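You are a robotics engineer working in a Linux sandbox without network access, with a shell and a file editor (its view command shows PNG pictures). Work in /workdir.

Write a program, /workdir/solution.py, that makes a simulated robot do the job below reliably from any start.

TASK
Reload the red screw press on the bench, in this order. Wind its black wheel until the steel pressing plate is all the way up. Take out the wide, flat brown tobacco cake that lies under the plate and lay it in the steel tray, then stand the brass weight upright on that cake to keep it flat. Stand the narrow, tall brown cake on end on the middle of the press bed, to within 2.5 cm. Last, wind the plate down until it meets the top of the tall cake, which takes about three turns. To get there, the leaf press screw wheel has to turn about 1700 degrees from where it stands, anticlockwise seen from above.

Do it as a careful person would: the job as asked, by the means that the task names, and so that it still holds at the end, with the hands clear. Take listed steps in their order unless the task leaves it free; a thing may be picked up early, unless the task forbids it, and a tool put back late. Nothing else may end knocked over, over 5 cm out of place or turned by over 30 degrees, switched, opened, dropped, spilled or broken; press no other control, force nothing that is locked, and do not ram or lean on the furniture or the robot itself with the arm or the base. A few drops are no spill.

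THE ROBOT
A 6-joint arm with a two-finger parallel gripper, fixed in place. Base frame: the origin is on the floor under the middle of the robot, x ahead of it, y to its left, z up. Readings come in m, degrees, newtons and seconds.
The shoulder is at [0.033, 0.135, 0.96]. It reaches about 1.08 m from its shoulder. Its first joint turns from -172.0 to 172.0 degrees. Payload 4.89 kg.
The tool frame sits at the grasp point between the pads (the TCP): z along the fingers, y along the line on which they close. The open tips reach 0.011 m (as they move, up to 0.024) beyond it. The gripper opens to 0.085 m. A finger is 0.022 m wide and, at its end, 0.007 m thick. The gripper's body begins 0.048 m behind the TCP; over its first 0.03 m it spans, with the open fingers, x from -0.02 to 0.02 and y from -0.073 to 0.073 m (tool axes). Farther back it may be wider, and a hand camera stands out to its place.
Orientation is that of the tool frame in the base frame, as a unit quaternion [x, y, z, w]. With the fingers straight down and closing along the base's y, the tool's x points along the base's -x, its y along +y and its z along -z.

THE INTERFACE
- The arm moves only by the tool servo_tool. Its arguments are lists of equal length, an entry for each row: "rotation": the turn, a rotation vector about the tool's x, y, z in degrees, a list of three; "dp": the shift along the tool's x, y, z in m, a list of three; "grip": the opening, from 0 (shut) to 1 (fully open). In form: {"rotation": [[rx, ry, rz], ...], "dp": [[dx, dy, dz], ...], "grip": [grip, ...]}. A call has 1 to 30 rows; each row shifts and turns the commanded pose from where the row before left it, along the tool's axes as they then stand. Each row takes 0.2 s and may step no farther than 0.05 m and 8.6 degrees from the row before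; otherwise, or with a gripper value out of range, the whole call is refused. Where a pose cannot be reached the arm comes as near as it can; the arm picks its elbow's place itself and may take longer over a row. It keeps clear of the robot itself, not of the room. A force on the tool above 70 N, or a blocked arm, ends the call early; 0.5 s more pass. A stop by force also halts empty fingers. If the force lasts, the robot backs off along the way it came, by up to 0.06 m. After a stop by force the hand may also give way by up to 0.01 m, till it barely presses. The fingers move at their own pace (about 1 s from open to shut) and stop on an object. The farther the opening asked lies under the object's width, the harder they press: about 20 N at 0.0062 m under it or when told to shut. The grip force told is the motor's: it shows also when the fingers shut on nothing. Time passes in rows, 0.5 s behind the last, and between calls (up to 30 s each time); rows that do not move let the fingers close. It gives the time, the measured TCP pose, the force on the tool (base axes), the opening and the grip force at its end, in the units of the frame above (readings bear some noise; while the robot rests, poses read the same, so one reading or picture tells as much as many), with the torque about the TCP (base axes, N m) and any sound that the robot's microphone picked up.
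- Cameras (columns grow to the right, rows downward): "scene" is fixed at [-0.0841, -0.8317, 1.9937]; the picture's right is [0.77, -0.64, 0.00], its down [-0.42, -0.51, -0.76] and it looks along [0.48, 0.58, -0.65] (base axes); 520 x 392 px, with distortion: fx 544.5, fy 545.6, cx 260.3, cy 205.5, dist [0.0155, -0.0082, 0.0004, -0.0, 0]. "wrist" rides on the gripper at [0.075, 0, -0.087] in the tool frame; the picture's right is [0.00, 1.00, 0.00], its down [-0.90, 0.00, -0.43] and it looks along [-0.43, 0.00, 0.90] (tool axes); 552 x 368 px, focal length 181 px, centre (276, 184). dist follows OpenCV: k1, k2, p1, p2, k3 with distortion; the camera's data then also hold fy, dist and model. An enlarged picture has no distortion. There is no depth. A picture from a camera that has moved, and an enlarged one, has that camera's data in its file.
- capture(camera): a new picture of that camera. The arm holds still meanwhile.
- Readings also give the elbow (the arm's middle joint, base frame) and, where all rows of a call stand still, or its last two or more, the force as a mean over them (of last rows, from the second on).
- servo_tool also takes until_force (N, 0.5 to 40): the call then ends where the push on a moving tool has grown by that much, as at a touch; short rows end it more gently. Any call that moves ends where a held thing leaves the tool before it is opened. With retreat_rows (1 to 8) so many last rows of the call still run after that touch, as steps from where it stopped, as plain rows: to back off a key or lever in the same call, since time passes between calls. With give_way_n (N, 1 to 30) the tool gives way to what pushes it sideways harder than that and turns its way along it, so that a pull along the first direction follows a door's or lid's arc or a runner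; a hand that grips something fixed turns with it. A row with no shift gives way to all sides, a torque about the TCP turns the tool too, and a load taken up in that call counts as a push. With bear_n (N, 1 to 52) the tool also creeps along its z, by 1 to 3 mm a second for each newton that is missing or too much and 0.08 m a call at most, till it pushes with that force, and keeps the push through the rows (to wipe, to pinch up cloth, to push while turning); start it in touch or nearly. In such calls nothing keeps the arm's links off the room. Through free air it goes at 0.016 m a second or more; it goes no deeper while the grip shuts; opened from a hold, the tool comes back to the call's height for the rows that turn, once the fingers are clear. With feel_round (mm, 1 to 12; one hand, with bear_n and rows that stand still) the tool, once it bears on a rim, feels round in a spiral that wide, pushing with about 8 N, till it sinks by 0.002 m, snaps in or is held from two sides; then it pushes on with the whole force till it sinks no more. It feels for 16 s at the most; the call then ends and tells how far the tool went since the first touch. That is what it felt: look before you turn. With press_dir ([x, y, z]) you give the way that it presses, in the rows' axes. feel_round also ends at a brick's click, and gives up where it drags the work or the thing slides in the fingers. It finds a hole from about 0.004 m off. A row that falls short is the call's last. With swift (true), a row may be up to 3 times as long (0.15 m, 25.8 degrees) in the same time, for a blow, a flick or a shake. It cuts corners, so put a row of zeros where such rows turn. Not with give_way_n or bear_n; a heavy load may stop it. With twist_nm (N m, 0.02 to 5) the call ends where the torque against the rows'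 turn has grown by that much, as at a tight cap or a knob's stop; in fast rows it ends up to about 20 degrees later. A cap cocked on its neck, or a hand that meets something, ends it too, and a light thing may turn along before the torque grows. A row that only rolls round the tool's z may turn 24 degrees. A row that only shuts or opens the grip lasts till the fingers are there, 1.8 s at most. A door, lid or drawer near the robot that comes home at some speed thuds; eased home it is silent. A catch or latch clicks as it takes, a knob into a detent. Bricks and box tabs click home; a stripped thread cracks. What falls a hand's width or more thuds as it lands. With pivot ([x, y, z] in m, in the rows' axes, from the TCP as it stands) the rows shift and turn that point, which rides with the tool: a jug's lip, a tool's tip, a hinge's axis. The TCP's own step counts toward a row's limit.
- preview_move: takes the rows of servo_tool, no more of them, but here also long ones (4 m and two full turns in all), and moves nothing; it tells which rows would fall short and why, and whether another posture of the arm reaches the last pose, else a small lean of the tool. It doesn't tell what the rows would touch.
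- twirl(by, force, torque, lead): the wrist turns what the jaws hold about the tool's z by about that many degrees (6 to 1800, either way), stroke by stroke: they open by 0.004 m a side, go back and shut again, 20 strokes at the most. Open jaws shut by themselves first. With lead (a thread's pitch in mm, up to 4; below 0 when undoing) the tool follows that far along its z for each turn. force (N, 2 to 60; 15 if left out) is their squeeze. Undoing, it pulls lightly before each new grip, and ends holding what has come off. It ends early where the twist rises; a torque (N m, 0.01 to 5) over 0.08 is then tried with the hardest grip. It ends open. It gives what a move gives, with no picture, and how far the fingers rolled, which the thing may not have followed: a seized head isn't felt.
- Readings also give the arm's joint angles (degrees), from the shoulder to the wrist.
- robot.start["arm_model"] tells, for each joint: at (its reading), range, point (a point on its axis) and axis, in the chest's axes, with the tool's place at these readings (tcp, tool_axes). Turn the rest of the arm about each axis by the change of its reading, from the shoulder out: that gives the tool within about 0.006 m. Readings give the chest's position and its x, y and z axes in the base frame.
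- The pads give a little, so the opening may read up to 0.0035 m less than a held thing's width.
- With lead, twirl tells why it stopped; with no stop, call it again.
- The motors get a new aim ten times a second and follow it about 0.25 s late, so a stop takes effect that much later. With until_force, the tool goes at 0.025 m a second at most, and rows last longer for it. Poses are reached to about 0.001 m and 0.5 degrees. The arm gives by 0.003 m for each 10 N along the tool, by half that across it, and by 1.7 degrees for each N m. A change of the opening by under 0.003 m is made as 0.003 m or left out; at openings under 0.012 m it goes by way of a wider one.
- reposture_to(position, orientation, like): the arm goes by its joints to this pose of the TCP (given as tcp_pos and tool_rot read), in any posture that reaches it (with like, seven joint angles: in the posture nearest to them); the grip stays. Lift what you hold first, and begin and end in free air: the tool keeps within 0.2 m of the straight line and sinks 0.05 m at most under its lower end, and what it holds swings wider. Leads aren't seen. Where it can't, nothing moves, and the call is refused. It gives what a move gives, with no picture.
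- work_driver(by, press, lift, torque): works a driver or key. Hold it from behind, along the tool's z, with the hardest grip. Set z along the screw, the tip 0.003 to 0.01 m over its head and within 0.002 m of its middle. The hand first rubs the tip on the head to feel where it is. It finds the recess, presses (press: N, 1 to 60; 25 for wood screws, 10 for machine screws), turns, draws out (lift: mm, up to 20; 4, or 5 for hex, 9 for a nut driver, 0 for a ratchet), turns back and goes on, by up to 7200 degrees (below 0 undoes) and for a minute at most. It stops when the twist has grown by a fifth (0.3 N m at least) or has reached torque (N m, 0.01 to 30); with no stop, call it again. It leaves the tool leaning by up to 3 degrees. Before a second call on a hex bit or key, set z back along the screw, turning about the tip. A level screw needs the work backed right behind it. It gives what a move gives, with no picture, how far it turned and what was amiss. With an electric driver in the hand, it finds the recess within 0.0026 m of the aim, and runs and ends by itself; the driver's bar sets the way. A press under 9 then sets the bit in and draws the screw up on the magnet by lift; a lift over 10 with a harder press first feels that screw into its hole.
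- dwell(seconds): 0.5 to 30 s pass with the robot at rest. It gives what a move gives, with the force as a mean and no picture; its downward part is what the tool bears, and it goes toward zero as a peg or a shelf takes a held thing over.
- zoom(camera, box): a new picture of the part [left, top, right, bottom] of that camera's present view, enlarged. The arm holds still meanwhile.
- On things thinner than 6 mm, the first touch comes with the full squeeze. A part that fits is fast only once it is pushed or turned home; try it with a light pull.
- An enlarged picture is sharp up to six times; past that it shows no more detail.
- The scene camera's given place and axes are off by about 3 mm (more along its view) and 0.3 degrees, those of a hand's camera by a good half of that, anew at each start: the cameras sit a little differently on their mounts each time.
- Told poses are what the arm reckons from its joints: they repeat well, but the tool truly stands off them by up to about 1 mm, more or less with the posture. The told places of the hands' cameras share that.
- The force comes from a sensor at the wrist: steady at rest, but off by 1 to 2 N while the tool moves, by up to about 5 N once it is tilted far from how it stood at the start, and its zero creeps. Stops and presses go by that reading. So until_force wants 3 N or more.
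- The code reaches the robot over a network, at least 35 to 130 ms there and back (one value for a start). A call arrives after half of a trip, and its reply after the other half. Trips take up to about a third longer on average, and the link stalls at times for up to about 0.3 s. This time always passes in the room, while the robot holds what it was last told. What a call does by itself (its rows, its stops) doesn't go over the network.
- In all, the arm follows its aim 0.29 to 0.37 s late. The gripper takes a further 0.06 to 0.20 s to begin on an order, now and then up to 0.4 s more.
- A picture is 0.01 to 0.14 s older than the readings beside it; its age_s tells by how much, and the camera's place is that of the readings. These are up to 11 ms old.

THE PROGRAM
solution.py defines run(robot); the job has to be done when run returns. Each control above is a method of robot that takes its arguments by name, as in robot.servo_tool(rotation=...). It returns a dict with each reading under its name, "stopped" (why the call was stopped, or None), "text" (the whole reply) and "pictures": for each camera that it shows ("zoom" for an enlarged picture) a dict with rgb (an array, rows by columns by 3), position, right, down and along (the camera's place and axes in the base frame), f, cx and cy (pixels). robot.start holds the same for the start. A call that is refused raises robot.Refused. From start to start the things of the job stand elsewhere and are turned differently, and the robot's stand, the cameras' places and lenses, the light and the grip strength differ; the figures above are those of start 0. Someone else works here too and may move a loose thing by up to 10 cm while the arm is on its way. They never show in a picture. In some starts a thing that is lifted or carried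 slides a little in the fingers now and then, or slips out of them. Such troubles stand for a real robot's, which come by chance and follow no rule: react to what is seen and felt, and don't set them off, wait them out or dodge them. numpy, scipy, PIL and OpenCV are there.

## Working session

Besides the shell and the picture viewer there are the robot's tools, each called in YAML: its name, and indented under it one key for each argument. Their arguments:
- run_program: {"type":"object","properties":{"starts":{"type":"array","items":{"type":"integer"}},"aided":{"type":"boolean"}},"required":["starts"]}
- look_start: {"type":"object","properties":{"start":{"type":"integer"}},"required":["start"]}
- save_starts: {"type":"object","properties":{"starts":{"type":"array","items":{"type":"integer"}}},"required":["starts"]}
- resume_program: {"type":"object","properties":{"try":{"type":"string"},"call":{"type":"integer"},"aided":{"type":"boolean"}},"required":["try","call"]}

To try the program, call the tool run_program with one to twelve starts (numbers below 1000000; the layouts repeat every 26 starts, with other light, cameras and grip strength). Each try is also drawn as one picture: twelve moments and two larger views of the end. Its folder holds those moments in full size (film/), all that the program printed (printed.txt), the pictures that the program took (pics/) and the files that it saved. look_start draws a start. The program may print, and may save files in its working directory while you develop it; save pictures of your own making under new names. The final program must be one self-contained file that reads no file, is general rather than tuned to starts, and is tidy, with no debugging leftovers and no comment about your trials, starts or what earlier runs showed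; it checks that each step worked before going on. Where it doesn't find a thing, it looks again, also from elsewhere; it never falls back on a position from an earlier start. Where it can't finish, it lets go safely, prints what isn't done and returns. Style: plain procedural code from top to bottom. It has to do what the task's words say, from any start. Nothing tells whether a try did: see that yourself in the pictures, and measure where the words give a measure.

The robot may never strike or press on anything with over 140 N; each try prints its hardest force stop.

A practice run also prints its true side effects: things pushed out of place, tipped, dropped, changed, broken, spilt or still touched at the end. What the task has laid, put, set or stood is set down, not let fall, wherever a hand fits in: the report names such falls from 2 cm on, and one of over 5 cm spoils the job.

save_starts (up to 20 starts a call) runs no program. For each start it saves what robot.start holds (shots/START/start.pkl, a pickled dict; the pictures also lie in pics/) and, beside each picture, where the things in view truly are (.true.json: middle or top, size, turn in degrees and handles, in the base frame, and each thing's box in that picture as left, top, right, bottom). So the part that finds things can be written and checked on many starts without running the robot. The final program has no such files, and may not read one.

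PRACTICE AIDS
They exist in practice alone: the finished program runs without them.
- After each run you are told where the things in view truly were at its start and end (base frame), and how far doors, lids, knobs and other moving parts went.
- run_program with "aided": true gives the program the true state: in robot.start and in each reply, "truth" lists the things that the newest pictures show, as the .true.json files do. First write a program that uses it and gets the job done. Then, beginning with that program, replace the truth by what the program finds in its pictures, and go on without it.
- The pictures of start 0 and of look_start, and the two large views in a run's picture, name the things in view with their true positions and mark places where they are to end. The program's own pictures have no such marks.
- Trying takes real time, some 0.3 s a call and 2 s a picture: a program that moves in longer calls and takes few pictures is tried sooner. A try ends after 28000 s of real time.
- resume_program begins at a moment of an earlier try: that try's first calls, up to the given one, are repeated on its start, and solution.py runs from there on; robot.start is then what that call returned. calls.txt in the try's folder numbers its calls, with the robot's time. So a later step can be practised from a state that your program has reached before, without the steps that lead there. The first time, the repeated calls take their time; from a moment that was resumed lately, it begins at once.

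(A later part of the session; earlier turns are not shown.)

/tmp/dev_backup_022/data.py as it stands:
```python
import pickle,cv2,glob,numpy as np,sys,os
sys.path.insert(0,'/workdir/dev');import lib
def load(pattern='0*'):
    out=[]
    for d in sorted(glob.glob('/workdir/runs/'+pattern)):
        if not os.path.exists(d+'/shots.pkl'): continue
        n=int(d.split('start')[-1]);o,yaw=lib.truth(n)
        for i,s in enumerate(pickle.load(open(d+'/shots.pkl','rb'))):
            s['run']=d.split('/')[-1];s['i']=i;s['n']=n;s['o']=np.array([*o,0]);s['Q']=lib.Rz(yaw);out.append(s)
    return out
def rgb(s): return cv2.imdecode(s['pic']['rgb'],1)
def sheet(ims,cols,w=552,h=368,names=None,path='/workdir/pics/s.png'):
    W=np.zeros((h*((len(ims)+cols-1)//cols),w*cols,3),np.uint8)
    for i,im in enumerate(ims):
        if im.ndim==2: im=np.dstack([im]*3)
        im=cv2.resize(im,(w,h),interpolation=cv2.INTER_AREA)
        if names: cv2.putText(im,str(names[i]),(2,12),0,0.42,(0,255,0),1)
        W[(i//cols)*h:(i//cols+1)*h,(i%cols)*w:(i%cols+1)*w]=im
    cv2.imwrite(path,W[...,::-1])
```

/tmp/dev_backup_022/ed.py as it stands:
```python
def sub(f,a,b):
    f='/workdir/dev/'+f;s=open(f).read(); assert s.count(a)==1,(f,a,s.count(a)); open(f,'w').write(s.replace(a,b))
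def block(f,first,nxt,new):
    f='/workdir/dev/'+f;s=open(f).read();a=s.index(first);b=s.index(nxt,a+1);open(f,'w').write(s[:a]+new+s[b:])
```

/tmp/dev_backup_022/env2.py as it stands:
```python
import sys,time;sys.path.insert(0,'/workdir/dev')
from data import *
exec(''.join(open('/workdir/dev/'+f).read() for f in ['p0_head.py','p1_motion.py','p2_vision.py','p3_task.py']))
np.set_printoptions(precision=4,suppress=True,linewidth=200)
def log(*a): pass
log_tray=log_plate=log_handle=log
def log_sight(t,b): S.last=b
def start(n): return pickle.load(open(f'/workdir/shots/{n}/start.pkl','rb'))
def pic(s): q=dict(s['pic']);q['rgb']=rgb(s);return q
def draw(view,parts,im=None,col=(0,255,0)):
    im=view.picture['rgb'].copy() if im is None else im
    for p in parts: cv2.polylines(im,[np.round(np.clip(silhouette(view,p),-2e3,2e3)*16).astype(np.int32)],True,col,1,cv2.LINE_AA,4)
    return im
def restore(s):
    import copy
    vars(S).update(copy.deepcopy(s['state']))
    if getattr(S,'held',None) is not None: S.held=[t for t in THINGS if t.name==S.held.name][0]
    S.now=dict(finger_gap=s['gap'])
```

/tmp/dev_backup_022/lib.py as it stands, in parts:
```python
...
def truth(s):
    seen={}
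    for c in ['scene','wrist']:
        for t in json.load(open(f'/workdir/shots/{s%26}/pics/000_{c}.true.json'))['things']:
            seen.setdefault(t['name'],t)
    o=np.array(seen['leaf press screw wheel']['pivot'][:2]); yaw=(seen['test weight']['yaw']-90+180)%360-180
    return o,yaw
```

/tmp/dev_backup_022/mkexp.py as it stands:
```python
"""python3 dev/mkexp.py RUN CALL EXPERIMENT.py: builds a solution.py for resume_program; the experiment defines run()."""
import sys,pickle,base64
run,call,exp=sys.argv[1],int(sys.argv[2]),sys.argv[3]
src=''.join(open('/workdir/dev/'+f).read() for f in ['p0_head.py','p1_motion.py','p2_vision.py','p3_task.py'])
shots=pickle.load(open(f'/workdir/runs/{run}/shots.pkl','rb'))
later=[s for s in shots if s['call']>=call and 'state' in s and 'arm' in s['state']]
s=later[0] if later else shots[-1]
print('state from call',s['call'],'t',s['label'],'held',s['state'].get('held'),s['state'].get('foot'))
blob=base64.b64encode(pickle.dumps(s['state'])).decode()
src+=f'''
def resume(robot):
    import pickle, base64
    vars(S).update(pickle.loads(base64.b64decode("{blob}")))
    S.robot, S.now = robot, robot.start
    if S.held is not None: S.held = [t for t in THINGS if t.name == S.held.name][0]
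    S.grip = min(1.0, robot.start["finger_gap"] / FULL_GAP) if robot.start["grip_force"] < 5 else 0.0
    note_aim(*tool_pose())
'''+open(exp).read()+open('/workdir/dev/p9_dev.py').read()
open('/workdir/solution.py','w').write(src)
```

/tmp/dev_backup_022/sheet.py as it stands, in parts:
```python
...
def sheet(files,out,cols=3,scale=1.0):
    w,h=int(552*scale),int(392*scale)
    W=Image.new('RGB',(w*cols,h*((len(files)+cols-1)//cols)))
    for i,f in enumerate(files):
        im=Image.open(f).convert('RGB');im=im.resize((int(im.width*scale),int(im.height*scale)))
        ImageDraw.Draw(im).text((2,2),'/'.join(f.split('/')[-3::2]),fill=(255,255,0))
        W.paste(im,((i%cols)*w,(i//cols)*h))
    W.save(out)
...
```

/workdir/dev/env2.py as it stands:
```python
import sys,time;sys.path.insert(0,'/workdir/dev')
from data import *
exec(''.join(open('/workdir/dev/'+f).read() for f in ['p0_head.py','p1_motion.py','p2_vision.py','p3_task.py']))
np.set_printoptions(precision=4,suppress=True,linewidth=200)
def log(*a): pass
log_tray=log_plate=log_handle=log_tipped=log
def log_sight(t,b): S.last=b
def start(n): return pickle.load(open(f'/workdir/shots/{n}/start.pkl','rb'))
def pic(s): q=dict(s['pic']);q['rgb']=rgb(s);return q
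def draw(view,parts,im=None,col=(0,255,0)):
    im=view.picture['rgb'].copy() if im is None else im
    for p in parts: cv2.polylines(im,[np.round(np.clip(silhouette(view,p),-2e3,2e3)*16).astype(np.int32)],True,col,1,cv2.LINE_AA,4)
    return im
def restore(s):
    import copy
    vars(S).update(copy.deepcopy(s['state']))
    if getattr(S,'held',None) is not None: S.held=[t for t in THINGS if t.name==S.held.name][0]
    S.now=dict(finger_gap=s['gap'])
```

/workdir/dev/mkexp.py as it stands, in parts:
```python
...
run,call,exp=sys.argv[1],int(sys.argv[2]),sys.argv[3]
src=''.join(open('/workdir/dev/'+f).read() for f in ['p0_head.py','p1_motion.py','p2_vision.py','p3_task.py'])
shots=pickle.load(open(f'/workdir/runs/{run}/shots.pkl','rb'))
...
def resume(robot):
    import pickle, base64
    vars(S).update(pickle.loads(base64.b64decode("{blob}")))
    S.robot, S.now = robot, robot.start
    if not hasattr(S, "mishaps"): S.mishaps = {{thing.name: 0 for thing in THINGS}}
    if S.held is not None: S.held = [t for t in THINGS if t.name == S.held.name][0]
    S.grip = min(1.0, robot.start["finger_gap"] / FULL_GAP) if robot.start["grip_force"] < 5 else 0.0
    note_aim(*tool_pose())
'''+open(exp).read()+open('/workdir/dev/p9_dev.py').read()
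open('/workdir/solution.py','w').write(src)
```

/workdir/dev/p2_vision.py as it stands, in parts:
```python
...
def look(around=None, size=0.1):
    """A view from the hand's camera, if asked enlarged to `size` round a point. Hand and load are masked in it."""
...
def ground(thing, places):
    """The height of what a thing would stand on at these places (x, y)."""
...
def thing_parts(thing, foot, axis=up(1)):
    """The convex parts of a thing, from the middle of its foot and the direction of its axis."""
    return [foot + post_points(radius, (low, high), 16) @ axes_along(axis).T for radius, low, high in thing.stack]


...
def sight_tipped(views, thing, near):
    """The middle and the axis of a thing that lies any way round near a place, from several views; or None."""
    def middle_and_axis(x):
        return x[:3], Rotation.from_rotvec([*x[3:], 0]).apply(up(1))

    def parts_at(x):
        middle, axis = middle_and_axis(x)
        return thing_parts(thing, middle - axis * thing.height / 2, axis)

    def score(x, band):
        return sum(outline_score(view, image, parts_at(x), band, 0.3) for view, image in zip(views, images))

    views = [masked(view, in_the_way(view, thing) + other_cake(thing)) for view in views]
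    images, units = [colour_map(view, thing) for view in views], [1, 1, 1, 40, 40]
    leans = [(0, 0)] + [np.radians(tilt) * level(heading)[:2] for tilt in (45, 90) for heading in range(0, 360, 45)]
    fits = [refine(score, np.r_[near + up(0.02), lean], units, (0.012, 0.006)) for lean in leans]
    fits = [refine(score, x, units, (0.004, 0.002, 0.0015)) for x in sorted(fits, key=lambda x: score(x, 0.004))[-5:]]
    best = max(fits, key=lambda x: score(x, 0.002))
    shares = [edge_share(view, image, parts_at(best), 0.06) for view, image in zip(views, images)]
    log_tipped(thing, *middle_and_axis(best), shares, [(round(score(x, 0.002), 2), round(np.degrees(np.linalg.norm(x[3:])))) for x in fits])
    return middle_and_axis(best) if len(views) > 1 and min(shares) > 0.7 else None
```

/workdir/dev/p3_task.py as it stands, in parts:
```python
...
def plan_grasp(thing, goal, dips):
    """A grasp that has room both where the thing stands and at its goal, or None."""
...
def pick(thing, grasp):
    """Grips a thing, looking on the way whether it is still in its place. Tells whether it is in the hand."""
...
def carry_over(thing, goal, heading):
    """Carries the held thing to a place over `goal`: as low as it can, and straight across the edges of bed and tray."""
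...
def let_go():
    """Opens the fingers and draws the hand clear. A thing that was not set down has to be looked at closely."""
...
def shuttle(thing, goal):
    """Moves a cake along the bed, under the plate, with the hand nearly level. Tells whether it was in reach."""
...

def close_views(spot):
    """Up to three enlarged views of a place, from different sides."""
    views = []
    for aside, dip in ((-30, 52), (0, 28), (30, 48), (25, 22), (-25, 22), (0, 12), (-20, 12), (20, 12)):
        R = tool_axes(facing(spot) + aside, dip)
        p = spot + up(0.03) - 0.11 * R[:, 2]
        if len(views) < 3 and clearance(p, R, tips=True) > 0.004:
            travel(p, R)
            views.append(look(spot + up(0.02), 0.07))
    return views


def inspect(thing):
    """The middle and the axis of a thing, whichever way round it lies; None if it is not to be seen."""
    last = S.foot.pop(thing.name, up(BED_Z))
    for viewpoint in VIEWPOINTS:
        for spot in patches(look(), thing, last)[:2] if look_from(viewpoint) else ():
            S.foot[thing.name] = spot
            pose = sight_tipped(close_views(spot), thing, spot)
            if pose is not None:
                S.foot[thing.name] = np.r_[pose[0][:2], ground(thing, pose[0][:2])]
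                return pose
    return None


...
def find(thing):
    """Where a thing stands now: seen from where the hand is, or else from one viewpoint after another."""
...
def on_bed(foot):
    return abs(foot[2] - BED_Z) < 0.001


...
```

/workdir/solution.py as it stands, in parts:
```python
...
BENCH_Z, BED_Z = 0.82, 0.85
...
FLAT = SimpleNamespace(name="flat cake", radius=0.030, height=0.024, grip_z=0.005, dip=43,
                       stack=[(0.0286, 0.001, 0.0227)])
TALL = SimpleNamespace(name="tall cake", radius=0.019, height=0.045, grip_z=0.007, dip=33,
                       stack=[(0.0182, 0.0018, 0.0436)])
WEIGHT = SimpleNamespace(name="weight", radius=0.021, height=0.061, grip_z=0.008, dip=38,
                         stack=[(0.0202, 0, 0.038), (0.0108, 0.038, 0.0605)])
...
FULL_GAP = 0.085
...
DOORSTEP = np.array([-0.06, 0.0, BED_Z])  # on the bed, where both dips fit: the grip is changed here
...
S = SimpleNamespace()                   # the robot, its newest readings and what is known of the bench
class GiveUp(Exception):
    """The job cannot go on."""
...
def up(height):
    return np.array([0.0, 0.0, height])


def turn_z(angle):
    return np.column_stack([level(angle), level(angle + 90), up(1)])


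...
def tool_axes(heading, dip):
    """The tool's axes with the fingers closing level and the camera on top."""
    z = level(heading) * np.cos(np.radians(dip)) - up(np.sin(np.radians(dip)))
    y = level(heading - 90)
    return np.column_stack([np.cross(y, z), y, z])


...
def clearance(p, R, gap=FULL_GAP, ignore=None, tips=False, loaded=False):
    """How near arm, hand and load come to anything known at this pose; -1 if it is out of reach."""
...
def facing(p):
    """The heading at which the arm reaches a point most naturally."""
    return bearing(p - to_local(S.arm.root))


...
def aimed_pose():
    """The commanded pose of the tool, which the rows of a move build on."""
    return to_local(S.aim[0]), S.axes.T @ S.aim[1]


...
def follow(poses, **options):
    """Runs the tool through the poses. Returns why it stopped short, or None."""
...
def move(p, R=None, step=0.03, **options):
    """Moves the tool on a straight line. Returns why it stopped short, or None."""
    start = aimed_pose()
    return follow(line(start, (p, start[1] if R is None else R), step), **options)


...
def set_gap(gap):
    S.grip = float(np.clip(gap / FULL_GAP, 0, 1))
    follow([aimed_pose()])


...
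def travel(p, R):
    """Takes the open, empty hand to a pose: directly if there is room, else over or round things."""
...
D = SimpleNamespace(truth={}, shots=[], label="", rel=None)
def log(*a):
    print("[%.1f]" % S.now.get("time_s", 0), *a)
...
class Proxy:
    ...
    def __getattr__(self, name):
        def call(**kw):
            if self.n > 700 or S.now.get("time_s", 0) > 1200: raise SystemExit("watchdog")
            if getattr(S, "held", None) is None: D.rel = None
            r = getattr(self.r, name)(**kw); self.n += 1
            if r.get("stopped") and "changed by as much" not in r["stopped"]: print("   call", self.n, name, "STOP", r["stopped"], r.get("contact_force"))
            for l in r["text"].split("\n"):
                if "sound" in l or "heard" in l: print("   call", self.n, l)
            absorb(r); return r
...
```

resume_program:
  try: "022_start48"
  call: 60
  aided: true

```text
start 48: the program ran to its end; ended at 196 s after 34 calls; force stops 0; side effects: none; picture: runs/025_start48/film.png
truly, at the start (base frame, m): leaf press screw wheel middle [0.686, -0.288, 1.119], turned to 1700.0 degrees (shut 0.0, open 2240.0); pressed tobacco cake middle [0.679, -0.283, 0.862], turned 45.0 degrees; parts tray top [0.467, -0.453, 0.824], turned 135.0 degrees; test weight middle [0.424, -0.212, 0.851], turned 45.0 degrees; pressed tobacco cake middle [0.537, -0.113, 0.842], turned 45.0 degrees; leaf press bed top [0.679, -0.283, 0.85], turned -135.0 degrees
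truly, at the end (base frame, m): leaf press screw wheel middle [0.672, -0.29, 1.119], turned to -0.0 degrees (shut 0.0, open 2240.0); pressed tobacco cake middle [0.385, -0.299, 0.832], turned -144.0 degrees; parts tray top [0.467, -0.453, 0.824], turned 135.0 degrees; test weight middle [0.424, -0.212, 0.851], turned 45.0 degrees; pressed tobacco cake middle [0.537, -0.113, 0.842], turned 45.0 degrees; leaf press bed top [0.679, -0.283, 0.85], turned -135.0 degrees; parts tray middle [0.467, -0.453, 0.835], turned 135.0 degrees; gloves drawer middle [0.527, -0.244, 0.701], slid to 0.0 (shut 0.0, open 0.348); leaf conditioner door middle [0.119, -0.573, 0.993], turned to 0.0 degrees (shut 0.0, open 110.0); leaf press platen middle [0.679, -0.283, 0.94], slid to 0.0 (shut 0.0, open 0.056)
truly, parts that move: leaf press screw wheel turns from 0 (shut) to 2240 (open) degrees: 1700 at the start, -0 to 1700.8 on the way, -0 at the end; leaf press platen slides from 0 (shut) to 56 (open) mm: 42.5 at the start, 0 to 42.5 on the way, 0 at the end; gloves drawer slides from 0 (shut) to 348 (open) mm: 0 at the start, 0 to 0 on the way, 0 at the end; leaf conditioner door turns from 0 (shut) to 110 (open) degrees: 0 at the start, 0 to 0 on the way, 0 at the end
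```

```bash
cd /workdir; d=$(ls -d runs/* | tail -1); echo $d; cut -c1-260 $d/log.txt; cat $d/printed.txt | tail -20
```

```text
runs/025_start48
[132.4]   tipped flat cake [-0.128 -0.092  0.851] tilt 89 az -8 [1. 1.] [(1.58, 89), (1.58, 89), (1.57, 91), (1.57, 91), (1.57, 91)] true tilt 93 err [ 0.3 -2.   2.4]
[132.4] options righting_grasps 8
[132.4] erect righting_grasps z [ 0.7838 -0.2618 -0.5632] y [-0.1336 -0.9567  0.2588] 0.06 to [-0.2058 -0.2242  0.8606] [ 0.4867  0.354  -0.7986] -90
      truth flat cake [-0.128  -0.0899  0.849 ] -> [-0.128  -0.0927  0.849 ] tilt 93 yaw 38.0 tcp [-0.1444 -0.0881  0.8583]
[147.9] gap 0.058 21.8 [-0.9836 -1.5596 -1.6   ]
      inhand flat cake [ 3.0045  0.4714 23.1957] tilt 40 at [-0.1933 -0.2196  0.884 ] gap 0.0577 t 154.7
      inhand flat cake [ 2.7184  0.0772 22.9228] tilt 0 at [-0.1954 -0.2174  0.841 ] gap 0.0577 t 158.0
[160.5] lower 0.0030 True [-0.3521 -0.355  -1.2   ] 0.0577
[171.0] travel [-0.33 -0.06  1.  ] room 0.0153 enough 0.0157 2
[187.7]   tipped flat cake [-0.196 -0.22   0.834] tilt 4 az -6 [1. 1. 1.] [(1.98, 142), (1.98, 46), (2.04, 4), (1.98, 46), (1.98, 46)] true tilt 0 err [-0.3 -1.8  1.9]
[187.7]   seen flat cake [-0.196 -0.22   0.82 ] [ 1.    1.   -0.09  0.23] err [ 0.3 -1.9  0. ]
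[187.7] found [-0.1958 -0.2201  0.82  ]
```

View /workdir/runs/025_start48/film.png

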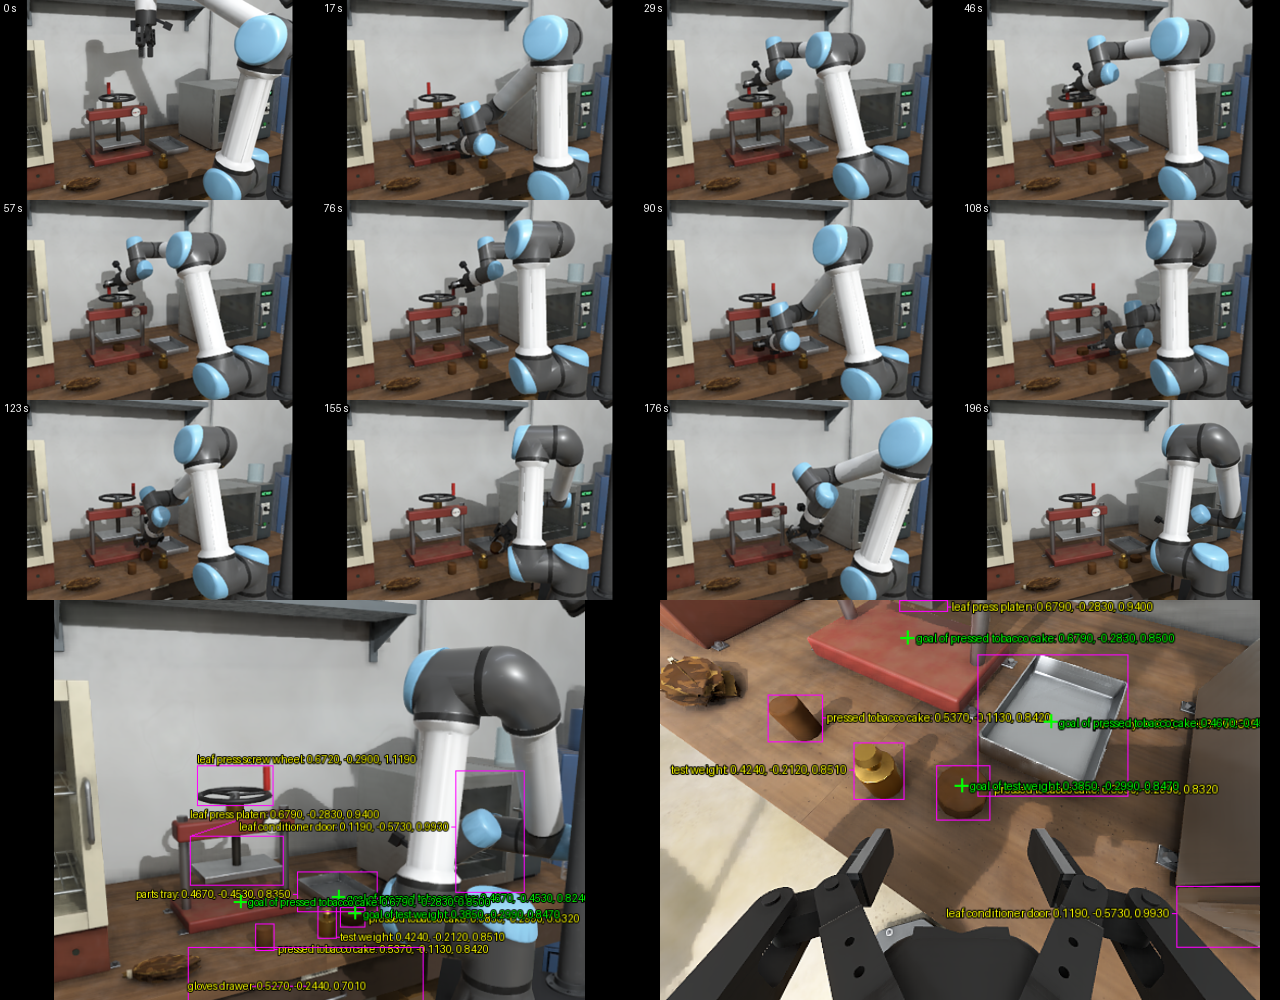

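```bash
cd /workdir; python3 - <<'E'
import sys;sys.path.insert(0,'dev')
from ed import *
f='p2_vision.py'
sub(f,'''        return x[:3], Rotation.from_rotvec([*x[3:], 0]).apply(up(1))
''','''        axis = Rotation.from_rotvec([*x[2:], 0]).apply(up(1))
        lowest = min(part[:, 2].min() for part in thing_parts(thing, -axis * thing.height / 2, axis))
        return np.r_[x[:2], ground(thing, x[:2]) + thing.stack[0][1] - lowest], axis
''')
sub(f,'[1, 1, 1, 40, 40]','[1, 1, 40, 40]')
sub(f,'np.r_[near + up(0.02), lean]','np.r_[near[:2], lean]')
sub(f,'np.linalg.norm(x[3:])','np.linalg.norm(x[2:])')
block('p3_task.py','def close_views','def inspect','''def close_views(spot):
    """Enlarged views of a place: from above on the left and on the right, and from low down."""
    views = []
    for choices in (product((-30, -15), (52, 35, 20)), product((30, 15), (45, 30, 15)), product((0, 20, -20), (8, 20))):
        for aside, dip in choices:
            R = tool_axes(facing(spot) + aside, dip)
            p = spot + up(0.04) - np.interp(dip, (8, 30), (0.16, 0.11)) * R[:, 2]
            if clearance(p, R, tips=True) > 0.004:
                travel(p, R)
                views.append(look(spot + up(0.02), 0.07))
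                break
    return views


''')
E
cat > dev/x9.py <<'E'
def run(robot):
    resume(robot)
    rng = np.random.default_rng(SEED)
    for name, where, twist in PLAN:
        thing = dict(f=FLAT, t=TALL, w=WEIGHT)[name]
        try:
            for _ in range(4):
                foot = find(thing)
                if on_bed(foot) and foot[0] > -0.048: shuttle(thing, DOORSTEP); continue
                goal = np.array([*where, BENCH_Z]); 
                grasp = plan_grasp(thing, foot, [thing.dip + more for more in (0, 8, -6, 16, 24)])
                if grasp is not None and pick(thing, grasp): break
            else: raise GiveUp("no pick")
            goal[2] = 0.8685
            carry_over(thing, goal, facing(goal))
            if twist:
                p, R = aimed_pose()
                move(p + up(0.008)); move(p + up(0.008), R @ turn_z(twist[0]) @ Rotation.from_euler("y", twist[1], degrees=True).as_matrix())
            set_gap(FULL_GAP); follow([aimed_pose()] * 4)
            log("=== DROPPED", thing.name, where, twist)
            let_go()
            if twist: move(aimed_pose()[0], R)
            S.mishaps[thing.name] = 2
            log("=== found", find(thing), D.truth[thing.name]["tilt"])
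        except GiveUp as e:
            log("=== GIVEUP", e); return
E
cat > dev/stress.py <<'E'
import sys,subprocess
run,call,plan=sys.argv[1:4]
open('/tmp/xs.py','w').write('SEED=0\nPLAN=%s\n'%plan+open('/workdir/dev/x9.py').read())
subprocess.run(['python3','/workdir/dev/mkexp.py',run,call,'/tmp/xs.py'])
s=open('/workdir/solution.py').read().replace('self.n > 700 or S.now.get("time_s", 0) > 1200','self.n > 1500 or S.now.get("time_s", 0) > 3000');open('/workdir/solution.py','w').write(s)
E
python3 dev/stress.py 022_start48 52 "[('f',(-0.096,0.0),0),('f',(-0.108,0.03),0),('f',(-0.135,-0.26),0),('t',(-0.095,0.0),0),('t',(-0.102,-0.04),0),('w',(-0.135,-0.26),0),('w',(-0.2,-0.1),(70,0)),('t',(-0.2,0.0),(-70,0))]"; sed -n 48,53p runs/022_start48/calls.txt
```

```text
state from call 52 t 0.0 held None {'tall cake': array([-0.22006106,  0.0186026 ,  0.82      ]), 'weight': array([-0.22887742, -0.13129959,  0.82      ]), 'flat cake': array([-5.83639098e-02, -6.66478276e-04,  8.50000000e-01])}
48 107.4 s servo_tool
49 108.3 s servo_tool
50 108.4 s zoom
51 110.7 s servo_tool
52 110.8 s zoom
53 112.2 s servo_tool
```

resume_program:
  try: "022_start48"
  call: 49
  aided: true

```text
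start 48: the program ran to its end; ended at 755 s after 363 calls; force stops 0; side effects: cake tipped; weight tipped; cake on the floor; weight was dropped, not set down; picture: runs/026_start48/film.png
truly, at the start (base frame, m): leaf press screw wheel middle [0.686, -0.288, 1.119], turned to 1700.0 degrees (shut 0.0, open 2240.0); pressed tobacco cake middle [0.679, -0.283, 0.862], turned 45.0 degrees; parts tray top [0.467, -0.453, 0.824], turned 135.0 degrees; test weight middle [0.424, -0.212, 0.851], turned 45.0 degrees; pressed tobacco cake middle [0.537, -0.113, 0.842], turned 45.0 degrees; leaf press bed top [0.679, -0.283, 0.85], turned -135.0 degrees
truly, at the end (base frame, m): leaf press screw wheel middle [0.672, -0.29, 1.119], turned to -0.0 degrees (shut 0.0, open 2240.0); parts tray top [0.467, -0.453, 0.824], turned 135.0 degrees; test weight middle [0.549, -0.245, 0.841], turned -2.0 degrees; pressed tobacco cake middle [0.515, -0.136, 0.842], turned -66.0 degrees; leaf press bed top [0.679, -0.283, 0.85], turned -135.0 degrees; gloves drawer middle [0.527, -0.244, 0.701], slid to 0.0 (shut 0.0, open 0.348); leaf press platen middle [0.679, -0.283, 0.94], slid to 0.0 (shut 0.0, open 0.056); parts tray middle [0.467, -0.453, 0.835], turned 135.0 degrees; tied leaf stack middle [0.679, 0.056, 0.832], turned -141.0 degrees
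truly, parts that move: leaf press screw wheel turns from 0 (shut) to 2240 (open) degrees: 1700 at the start, -0 to 1700.8 on the way, -0 at the end; leaf press platen slides from 0 (shut) to 56 (open) mm: 42.5 at the start, 0 to 42.5 on the way, 0 at the end; gloves drawer slides from 0 (shut) to 348 (open) mm: 0 at the start, 0 to 0 on the way, 0 at the end; samples drawer slides from 0 (shut) to 348 (open) mm: 0 at the start, 0 to 0 on the way, 0 at the end; leaf conditioner door turns from 0 (shut) to 110 (open) degrees: 0 at the start, 0 to 0 on the way, 0 at the end; tags drawer slides from 0 (shut) to 348 (open) mm: 0 at the start, 0 to 0 on the way, 0 at the end
```

```bash
cd /workdir; d=$(ls -d runs/* | tail -1); echo $d; grep -vE "seen|tray|plan|inhand|carry_over| gap " $d/log.txt | cut -c1-220 ; cat $d/printed.txt | tail -20
```

```text
runs/026_start48
   call 8 servo_tool STOP stopped in row 11: the held thing left the tool; the commanded pose is now the measured one [-0.7, -0.2, -2.1]
[120.0] carry 0.0139 [-0.351  -0.6378 -2.1   ] stopped in row 11: the held thing left the tool; the commanded pose is now the measured one
[123.7] === DROPPED flat cake (-0.096, 0.0) 0
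[136.9]   tipped flat cake [-0.135  0.004  0.832] tilt 1 az 37 [1. 1. 1.] [(1.98, 1), (1.98, 1), (1.98, 1), (1.98, 1), (1.98, 1)] true tilt 0 err [ 0.5 -1.9  0.4]
[136.9] === found [-0.1348  0.0043  0.82  ] 0
[158.5] === DROPPED flat cake (-0.108, 0.03) 0
[174.7]   tipped flat cake [-0.117  0.017  0.847] tilt 142 az -4 [1. 1. 1.] [(2.16, 143), (2.09, 146), (2.17, 142), (2.12, 37), (2.12, 37)] true tilt 34 err [ 0.4 -1.6  0.9]
[174.7] options righting_grasps 2
[174.7] erect righting_grasps z [ 0.4059  0.553  -0.7276] y [0.7819 0.2019 0.5897] 0.06 to [-0.1665  0.0968  0.8606] [ 0.5401  0.2654 -0.7986] 0
[201.2] lower 0.0018 True [ 0.1391  0.5663 -1.9   ] 0.0583
      truth flat cake [-0.1585  0.0995  0.834 ] -> [-0.1585  0.0995  0.832 ] tilt 0 yaw -3.0 tcp [-0.1667  0.0955  0.8515]
[220.8]   tipped flat cake [-0.158  0.098  0.833] tilt 178 az 128 [1. 1. 1.] [(1.9, 182), (1.89, 1), (1.89, 1), (1.89, 1), (1.84, 5)] true tilt 0 err [ 0.8 -1.5  0.6]
[220.8] === found [-0.1579  0.0981  0.82  ] 0
[247.6] === DROPPED flat cake (-0.135, -0.26) 0
      truth flat cake [-0.1471 -0.2583  0.85  ] -> [-0.15   -0.2583  0.848 ] tilt 41 yaw -11.0 tcp [-0.1411 -0.2596  0.8963]
      truth flat cake [-0.15   -0.2583  0.848 ] -> [-0.1535 -0.259   0.847 ] tilt 36 yaw -13.0 tcp [-0.2065 -0.2565  0.9755]
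[267.7]   tipped flat cake [-0.156 -0.26   0.848] tilt 140 az -6 [1. 1. 1.] [(2.22, 41), (2.22, 41), (2.22, 41), (2.22, 40), (2.24, 140)] true tilt 34 err [-0.2 -2.1  0.6]
[267.7] options righting_grasps 6
[267.7] erect righting_grasps z [ 0.9392  0.2067 -0.2741] y [ 0.2923 -0.9003  0.3225] 0.06 to [-0.2072 -0.2597  0.8606] [ 0.6012 -0.0277 -0.7986] 0
[292.7] lower -0.0047 True [-0.1368 -1.1319 -0.9   ] 0.0595
      truth flat cake [-0.1966 -0.2571  0.841 ] -> [-0.1938 -0.2585  0.832 ] tilt 0 yaw -47.0 tcp [-0.196  -0.2566  0.8448]
[308.0]   tipped flat cake [-0.195 -0.26   0.835] tilt 174 az -146 [1. 1.] [(1.31, 6), (1.31, 174), (1.31, 6), (1.33, 186), (1.3, 6)] true tilt 0 err [-0.7 -1.4  2.7]
[308.0] === found [-0.1936 -0.2599  0.82  ] 0
[308.0] travel [-0.33 -0.06  1.  ] room 0.0151 enough 0.0157 2
[334.0] === DROPPED tall cake (-0.095, 0.0) 0
[352.0]   tipped tall cake [-0.161 -0.023  0.841] tilt 93 az -16 [1. 1. 1.] [(2.03, 93), (2.03, 93), (2.03, 93), (2.03, 93), (2.03, 93)] true tilt 90 err [ 0.4 -1.8  1.9]
[352.0] options righting_grasps 9
[352.0] erect righting_grasps z [ 0.7402 -0.2136 -0.6376] y [-0.2772 -0.9608  0.    ] 0.038 to [-0.1666 -0.023   0.8606] [ 0.5485  0.2478 -0.7986] -90
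[380.5] lower -0.0001 True [-0.2846  0.4231 -1.3   ] 0.0375
[400.5]   tipped tall cake [-0.156 -0.021  0.843] tilt 179 az -111 [1. 1. 1.] [(1.98, 1), (2.02, 179), (2.02, 179), (1.99, 1), (1.98, 1)] true tilt 0 err [ 0.1 -1.9  1.1]
[400.5] === found [-0.1566 -0.0211  0.82  ] 0
[430.5] === DROPPED tall cake (-0.102, -0.04) 0
[446.6]   tipped tall cake [-0.168 -0.176  0.841] tilt 93 az -8 [1. 1. 1.] [(2.24, 93), (2.24, 93), (2.24, 93), (2.24, 93), (2.24, 93)] true tilt 90 err [ 0.3 -2.2  2.1]
[446.6] options righting_grasps 1
[446.6] options shifting_grasps 1
[446.6] erect shifting_grasps z [ 0.4947 -0.0725 -0.866 ] y [-0.1449 -0.9894  0.    ] 0.038 to [-0.1659 -0.0608  0.8616] [ 0.4956  0.0662 -0.866 ] 0
[477.7] lower 0.0014 True [-0.2823 -0.1426 -0.4   ] 0.0375
[498.9]   tipped tall cake [-0.159 -0.062  0.84 ] tilt 90 az 7 [1. 1. 1.] [(2.09, 90), (2.09, 90), (2.12, 90), (2.09, 90), (2.12, 90)] true tilt 90 err [ 1.6 -1.8  1.1]
[498.9] options righting_grasps 5
[498.9] erect righting_grasps z [ 0.5931  0.0772 -0.8014] y [ 0.129  -0.9916  0.    ] 0.038 to [-0.249  -0.0233  0.8582] [ 0.7494  0.2761 -0.6018] -90
[527.6] lower 0.0102 True [-0.3544  0.2107 -1.4   ] 0.0344
      truth tall cake [-0.2203 -0.0111  0.844 ] -> [-0.2203 -0.0111  0.842 ] tilt 0 yaw -66.0 tcp [-0.2486 -0.0227  0.8576]
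[552.0]   tipped tall cake [-0.22  -0.013  0.843] tilt 179 az -150 [1. 1. 1.] [(1.86, 181), (1.85, 1), (1.85, 1), (1.85, 1), (1.85, 1)] true tilt 0 err [ 0.6 -1.9  1.2]
[552.0] === found [-0.2197 -0.0131  0.82  ] 0
   call 266 heard: thud
      truth flat cake [-0.1938 -0.2585  0.832 ] -> [-0.1745 -0.3029  0.041 ] tilt 132 yaw 145.0 tcp [-0.1405 -0.2598  0.8983]
      truth flat cake [-0.1745 -0.3029  0.041 ] -> [-0.1262  0.1463  0.029 ] tilt 93 yaw -99.0 tcp [-0.1405 -0.2598  0.8983]
[578.2] === DROPPED weight (-0.135, -0.26) 0
      truth flat cake [-0.1262  0.1463  0.029 ] -> [-0.48   0.393  0.029] tilt 93 yaw 160.0 tcp [-0.1405 -0.2598  0.8983]
      truth flat cake [-0.48   0.393  0.029] -> [-0.9666  0.256   0.029 ] tilt 93 yaw -5.0 tcp [-0.2124 -0.2569  0.9716]
      truth flat cake [-0.9666  0.256   0.029 ] -> [-1.0939  0.0766  0.029 ] tilt 93 yaw -152.0 tcp [-0.2123 -0.257   0.9716]
      truth flat cake [-1.0939  0.0766  0.029 ] -> [-1.1351 -0.2191  0.029 ] tilt 93 yaw 53.0 tcp [-0.3293 -0.0612  1.0006]
      truth flat cake [-1.1351 -0.2191  0.029 ] -> [-1.1308 -0.2418  0.029 ] tilt 93 yaw 53.0 tcp [-0.3304 -0.0606  1.0008]
[598.2]   tipped weight [-0.153 -0.26   0.842] tilt 111 az -0 [0.74 0.9  0.89] [(1.19, 11), (1.47, 111), (1.41, 107), (1.48, 111), (1.45, 111)] true tilt 90 err [24.2 -2.7  0.5]
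[598.2] options righting_grasps 0
[598.2] options shifting_grasps 1
[598.2] erect shifting_grasps z [ 0.5    -0.0011 -0.866 ] y [-0.0022 -1.      0.    ] 0.042 to [-0.2437 -0.1848  0.8721] [ 0.3046  0.3965 -0.866 ] 0
[634.6] lower -0.0013 True [ 0.0687  0.4953 -4.6   ] 0.0415
      truth weight [-0.2542 -0.1986  0.842 ] -> [-0.2506 -0.1922  0.841 ] tilt 90 yaw 97.0 tcp [-0.2434 -0.1852  0.8599]
[646.6] travel [-0.3012 -0.23    0.9378] room 0.0132 enough 0.0141 2
[652.1]   tipped weight [-0.249 -0.193  0.841] tilt 93 az -128 [0.91 0.92] [(0.87, 10), (1.29, 94), (1.3, 93), (1.3, 93), (1.3, 93)] true tilt 90 err [ 1.2 -0.9 -0.4]
[652.1] options righting_grasps 6
[652.1] erect righting_grasps z [ 0.6293  0.5628 -0.5359] y [ 0.7569 -0.6003  0.2584] 0.042 to [-0.2472 -0.1808  0.8606] [ 0.5978  0.0696 -0.7986] -90
      truth weight [-0.2506 -0.1922  0.841 ] -> [-0.2521 -0.1866  0.841 ] tilt 90 yaw 95.0 tcp [-0.2573 -0.1903  0.858 ]
[680.5] lower 0.0110 True [-0.9917  0.4202 -5.    ] 0.0431
      truth weight [-0.2358 -0.1844  0.854 ] -> [-0.2379 -0.1851  0.851 ] tilt 0 yaw 171.0 tcp [-0.2473 -0.1834  0.8692]
[696.8] travel [-0.2967 -0.24    0.9378] room 0.0142 enough 0.0151 2
[702.0]   tipped weight [-0.238 -0.186  0.851] tilt 0 az -10 [1. 1.] [(1.48, 1), (1.48, 0), (1.47, 1), (1.48, 1), (1.48, 1)] true tilt 0 err [ 0.1 -1.4 -0.3]
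[702.0] === found [-0.2375 -0.1861  0.82  ] 0
[702.0] travel [-0.3075 -0.1541  0.9235] room 0.0118 enough 0.0148 2
[733.6] === DROPPED weight (-0.2, -0.1) (70, 0)
[755.3]   tipped weight [-0.119 -0.065  0.841] tilt 89 az -47 [0.94 0.86 0.98] [(1.86, 89), (1.86, 89), (1.86, 89), (1.86, 89), (1.87, 89)] true tilt 90 err [ 0.1 -1.6 -0.3]
[755.3] options righting_grasps 0
[755.3] options shifting_grasps 0
[755.3] === GIVEUP the weight lies tipped where the hand has no room
```

```bash
cd /workdir; grep -nE "inhand| gap |erect|lower" runs/026_start48/log.txt | cut -c1-200 | sed -n 1,80p; sed -n '/^\[552/,/^\[598/p' runs/026_start48/log.txt | cut -c1-200
```

```text
5:[117.3] gap 0.0589 21.9 [-0.7718 -1.4881 -1.9   ]
8:      inhand flat cake [-40.6695  -6.8898  46.9255] tilt 0 at [-0.1355  0.0062  0.832 ] gap 0.0139 t 120.0
19:[152.4] gap 0.0583 21.7 [-0.4214 -0.7088 -1.3   ]
21:      inhand flat cake [-7.749  -0.5825 18.7124] tilt 0 at [-0.1087  0.0304  0.876 ] gap 0.058 t 155.4
22:      inhand flat cake [-37.1013   6.2251  33.6268] tilt 34 at [-0.1172  0.019   0.846 ] gap 0.0853 t 157.0
26:[174.7] erect righting_grasps z [ 0.4059  0.553  -0.7276] y [0.7819 0.2019 0.5897] 0.06 to [-0.1665  0.0968  0.8606] [ 0.5401  0.2654 -0.7986] 0
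27:[192.1] gap 0.0583 21.4 [-0.7088  0.4214 -1.8   ]
28:      inhand flat cake [-2.9598 -0.9049 19.4844] tilt 5 at [-0.1585  0.1009  0.843 ] gap 0.0583 t 198.7
29:[201.2] lower 0.0018 True [ 0.1391  0.5663 -1.9   ] 0.0583
38:[237.9] gap 0.0592 21.2 [-0.1397 -0.4248 -1.9   ]
40:      inhand flat cake [-10.6954  -0.8953  18.26  ] tilt 0 at [-0.1351 -0.2589  0.876 ] gap 0.058 t 244.7
41:      inhand flat cake [-35.1349   0.229   28.7699] tilt 51 at [-0.1443 -0.2597  0.851 ] gap 0.0849 t 246.0
42:      inhand flat cake [-37.8501  -1.0383  27.348 ] tilt 45 at [-0.1471 -0.2583  0.85  ] gap 0.0849 t 247.6
48:[267.7] erect righting_grasps z [ 0.9392  0.2067 -0.2741] y [ 0.2923 -0.9003  0.3225] 0.06 to [-0.2072 -0.2597  0.8606] [ 0.6012 -0.0277 -0.7986] 0
49:[285.1] gap 0.0595 21.7 [-0.4901 -1.2041 -2.5   ]
50:      inhand flat cake [-2.2675 -0.1316  3.2405] tilt 5 at [-0.1931 -0.2549  0.855 ] gap 0.0595 t 289.1
51:[292.7] lower -0.0047 True [-0.1368 -1.1319 -0.9   ] 0.0595
64:[327.1] gap 0.0375 21.8 [ 0.0727 -0.4947 -2.4   ]
66:      inhand tall cake [-1.5413 -0.7661 10.2619] tilt 0 at [-0.0937  0.0015  0.89  ] gap 0.0375 t 330.7
67:      inhand tall cake [-83.3071  -6.8314 -21.3977] tilt 90 at [-0.1615 -0.0214  0.839 ] gap 0.0853 t 332.4
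71:[352.0] erect righting_grasps z [ 0.7402 -0.2136 -0.6376] y [-0.2772 -0.9608  0.    ] 0.038 to [-0.1666 -0.023   0.8606] [ 0.5485  0.2478 -0.7986] -90
72:[370.6] gap 0.0375 21.9 [ 0.0063 -1.5556 -1.2   ]
73:      inhand tall cake [-5.3099  0.5292 10.4621] tilt 3 at [-0.1566 -0.0193  0.856 ] gap 0.0375 t 377.3
74:[380.5] lower -0.0001 True [-0.2846  0.4231 -1.3   ] 0.0375
82:[424.0] gap 0.0375 21.7 [-1.4108 -0.8543 -1.8   ]
84:      inhand tall cake [-2.3481 -0.5206  8.5519] tilt 0 at [-0.1028 -0.0389  0.89  ] gap 0.0375 t 427.2
85:      inhand tall cake [-101.4038   94.0249  -51.3542] tilt 90 at [-0.1673 -0.1636  0.839 ] gap 0.0853 t 428.9
86:      inhand tall cake [-103.9548  102.8279  -55.3542] tilt 90 at [-0.1687 -0.1735  0.839 ] gap 0.0853 t 430.5
91:[446.6] erect shifting_grasps z [ 0.4947 -0.0725 -0.866 ] y [-0.1449 -0.9894  0.    ] 0.038 to [-0.1659 -0.0608  0.8616] [ 0.4956  0.0662 -0.866 ] 0
92:[470.6] gap 0.0375 21.9 [-0.564  -0.4266 -0.7   ]
93:      inhand tall cake [-2.271  -0.8398 13.6087] tilt 90 at [-0.1607 -0.0589  0.849 ] gap 0.0375 t 474.9
94:[477.7] lower 0.0014 True [-0.2823 -0.1426 -0.4   ] 0.0375
97:[498.9] erect righting_grasps z [ 0.5931  0.0772 -0.8014] y [ 0.129  -0.9916  0.    ] 0.038 to [-0.249  -0.0233  0.8582] [ 0.7494  0.2761 -0.6018] -90
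98:[517.1] gap 0.0375 21.5 [-0.4941 -0.2141 -1.7   ]
99:      inhand tall cake [-7.745   1.3072 32.7213] tilt 29 at [-0.2231 -0.0068  0.873 ] gap 0.0344 t 523.9
100:      inhand tall cake [-7.5769  1.152  32.8144] tilt 5 at [-0.2203 -0.0111  0.844 ] gap 0.0344 t 526.4
101:[527.6] lower 0.0102 True [-0.3544  0.2107 -1.4   ] 0.0344
110:[570.7] gap 0.0418 21.8 [-0.075   1.0604 -1.9   ]
112:      inhand weight [ 4.7478 -0.2927  4.7109] tilt 0 at [-0.1344 -0.2596  0.899 ] gap 0.0418 t 574.9
115:      inhand weight [-67.5657  -1.3298   6.797 ] tilt 90 at [-0.1768 -0.257   0.841 ] gap 0.0849 t 576.6
126:[598.2] erect shifting_grasps z [ 0.5    -0.0011 -0.866 ] y [-0.0022 -1.      0.    ] 0.042 to [-0.2437 -0.1848  0.8721] [ 0.3046  0.3965 -0.866 ] 0
127:[626.0] gap 0.0425 21.4 [ 0.9928 -0.7031  2.1   ]
128:      inhand weight [-23.8377  -0.5264   7.6353] tilt 102 at [-0.2535 -0.1979  0.854 ] gap 0.0415 t 631.5
129:[634.6] lower -0.0013 True [ 0.0687  0.4953 -4.6   ] 0.0415
134:[652.1] erect righting_grasps z [ 0.6293  0.5628 -0.5359] y [ 0.7569 -0.6003  0.2584] 0.042 to [-0.2472 -0.1808  0.8606] [ 0.5978  0.0696 -0.7986] -90
136:[669.7] gap 0.0453 22.1 [0.2811 0.4254 1.5   ]
137:      inhand weight [-7.401   1.1049 18.9962] tilt 32 at [-0.2274 -0.1787  0.879 ] gap 0.0431 t 676.4
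138:      inhand weight [-7.4486  0.8763 18.1651] tilt 14 at [-0.2351 -0.1837  0.855 ] gap 0.0431 t 679.2
139:[680.5] lower 0.0110 True [-0.9917  0.4202 -5.    ] 0.0431
150:[723.3] gap 0.0418 22.1 [-1.0552 -1.3478 -1.2   ]
152:      inhand weight [ 4.5031 -0.6847  4.9187] tilt 0 at [-0.2001 -0.1001  0.9   ] gap 0.0418 t 726.7
153:      inhand weight [ 3.7166 -0.1368  5.2515] tilt 54 at [-0.2008 -0.1036  0.905 ] gap 0.0418 t 730.4
154:      inhand weight [ -7.1773  -9.8274 115.5914] tilt 90 at [-0.1189 -0.0637  0.841 ] gap 0.0853 t 732.1
[552.0]   tipped tall cake [-0.22  -0.013  0.843] tilt 179 az -150 [1. 1. 1.] [(1.86, 181), (1.85, 1), (1.85, 1), (1.85, 1), (1.85, 1)] true tilt 0 err [ 0.6 -1.9  1.2]
[552.0]   seen tall cake [-0.22  -0.013  0.82 ] [ 1.    1.   -0.12  0.28] err [ 0.5 -2.1  0. ]
[552.0] === found [-0.2197 -0.0131  0.82  ] 0
[552.0]   seen weight [-0.229 -0.13   0.82 ] [ 1.    0.3  -0.54  0.73] err [ 1.5 -1.   0. ]
[552.0] plan weight [-0.2289 -0.1302  0.82  ] heading 43 dip 38 rise 0.000 room 0.0164
[563.7]   seen weight [-0.229 -0.13   0.82 ] [ 1.    1.   -0.5   0.48] err [ 1.1 -1.   0. ]
[565.2]   seen weight [-0.229 -0.13   0.82 ] [ 1.    1.   -0.5   0.47] err [ 1. -1.  0.]
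[570.7] gap 0.0418 21.8 [-0.075   1.0604 -1.9   ]
[570.7] carry_over [-0.2338 -0.1343  0.8988] [-0.141  -0.2597  0.8988] 0.0185
      inhand weight [ 4.7478 -0.2927  4.7109] tilt 0 at [-0.1344 -0.2596  0.899 ] gap 0.0418 t 574.9
   call 266 heard: thud
      truth flat cake [-0.1938 -0.2585  0.832 ] -> [-0.1745 -0.3029  0.041 ] tilt 132 yaw 145.0 tcp [-0.1405 -0.2598  0.8983]
      inhand weight [-67.5657  -1.3298   6.797 ] tilt 90 at [-0.1768 -0.257   0.841 ] gap 0.0849 t 576.6
      truth flat cake [-0.1745 -0.3029  0.041 ] -> [-0.1262  0.1463  0.029 ] tilt 93 yaw -99.0 tcp [-0.1405 -0.2598  0.8983]
[578.2] === DROPPED weight (-0.135, -0.26) 0
      truth flat cake [-0.1262  0.1463  0.029 ] -> [-0.48   0.393  0.029] tilt 93 yaw 160.0 tcp [-0.1405 -0.2598  0.8983]
      truth flat cake [-0.48   0.393  0.029] -> [-0.9666  0.256   0.029 ] tilt 93 yaw -5.0 tcp [-0.2124 -0.2569  0.9716]
      truth flat cake [-0.9666  0.256   0.029 ] -> [-1.0939  0.0766  0.029 ] tilt 93 yaw -152.0 tcp [-0.2123 -0.257   0.9716]
      truth flat cake [-1.0939  0.0766  0.029 ] -> [-1.1351 -0.2191  0.029 ] tilt 93 yaw 53.0 tcp [-0.3293 -0.0612  1.0006]
      truth flat cake [-1.1351 -0.2191  0.029 ] -> [-1.1308 -0.2418  0.029 ] tilt 93 yaw 53.0 tcp [-0.3304 -0.0606  1.0008]
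[598.2]   tipped weight [-0.153 -0.26   0.842] tilt 111 az -0 [0.74 0.9  0.89] [(1.19, 11), (1.47, 111), (1.41, 107), (1.48, 111), (1.45, 111)] true tilt 90 err [24.2 -2.7  0.5]
```

```bash
cd /workdir; cat > /tmp/v1.py <<'E'
exec(open('/workdir/dev/env2.py').read())
sh=load(sys.argv[1])
# groups of close views
sel=[s for s in sh if s['pic']['f']>400 and s['truth'].get(sys.argv[2],{}).get('tilt',0)>10 and s['state'].get('held') is None]
print([(s['i'],s['call']) for s in sel])
ims=[]
for s in sel[-9:]:
    ims.append(rgb(s))
sheet(ims,3,460,307,names=[s['call'] for s in sel[-9:]])
E
python3 /tmp/v1.py 026_start48 weight
```

```text
[(63, 277), (64, 279), (65, 283), (67, 302), (68, 306), (77, 359), (78, 361), (79, 363)]
```

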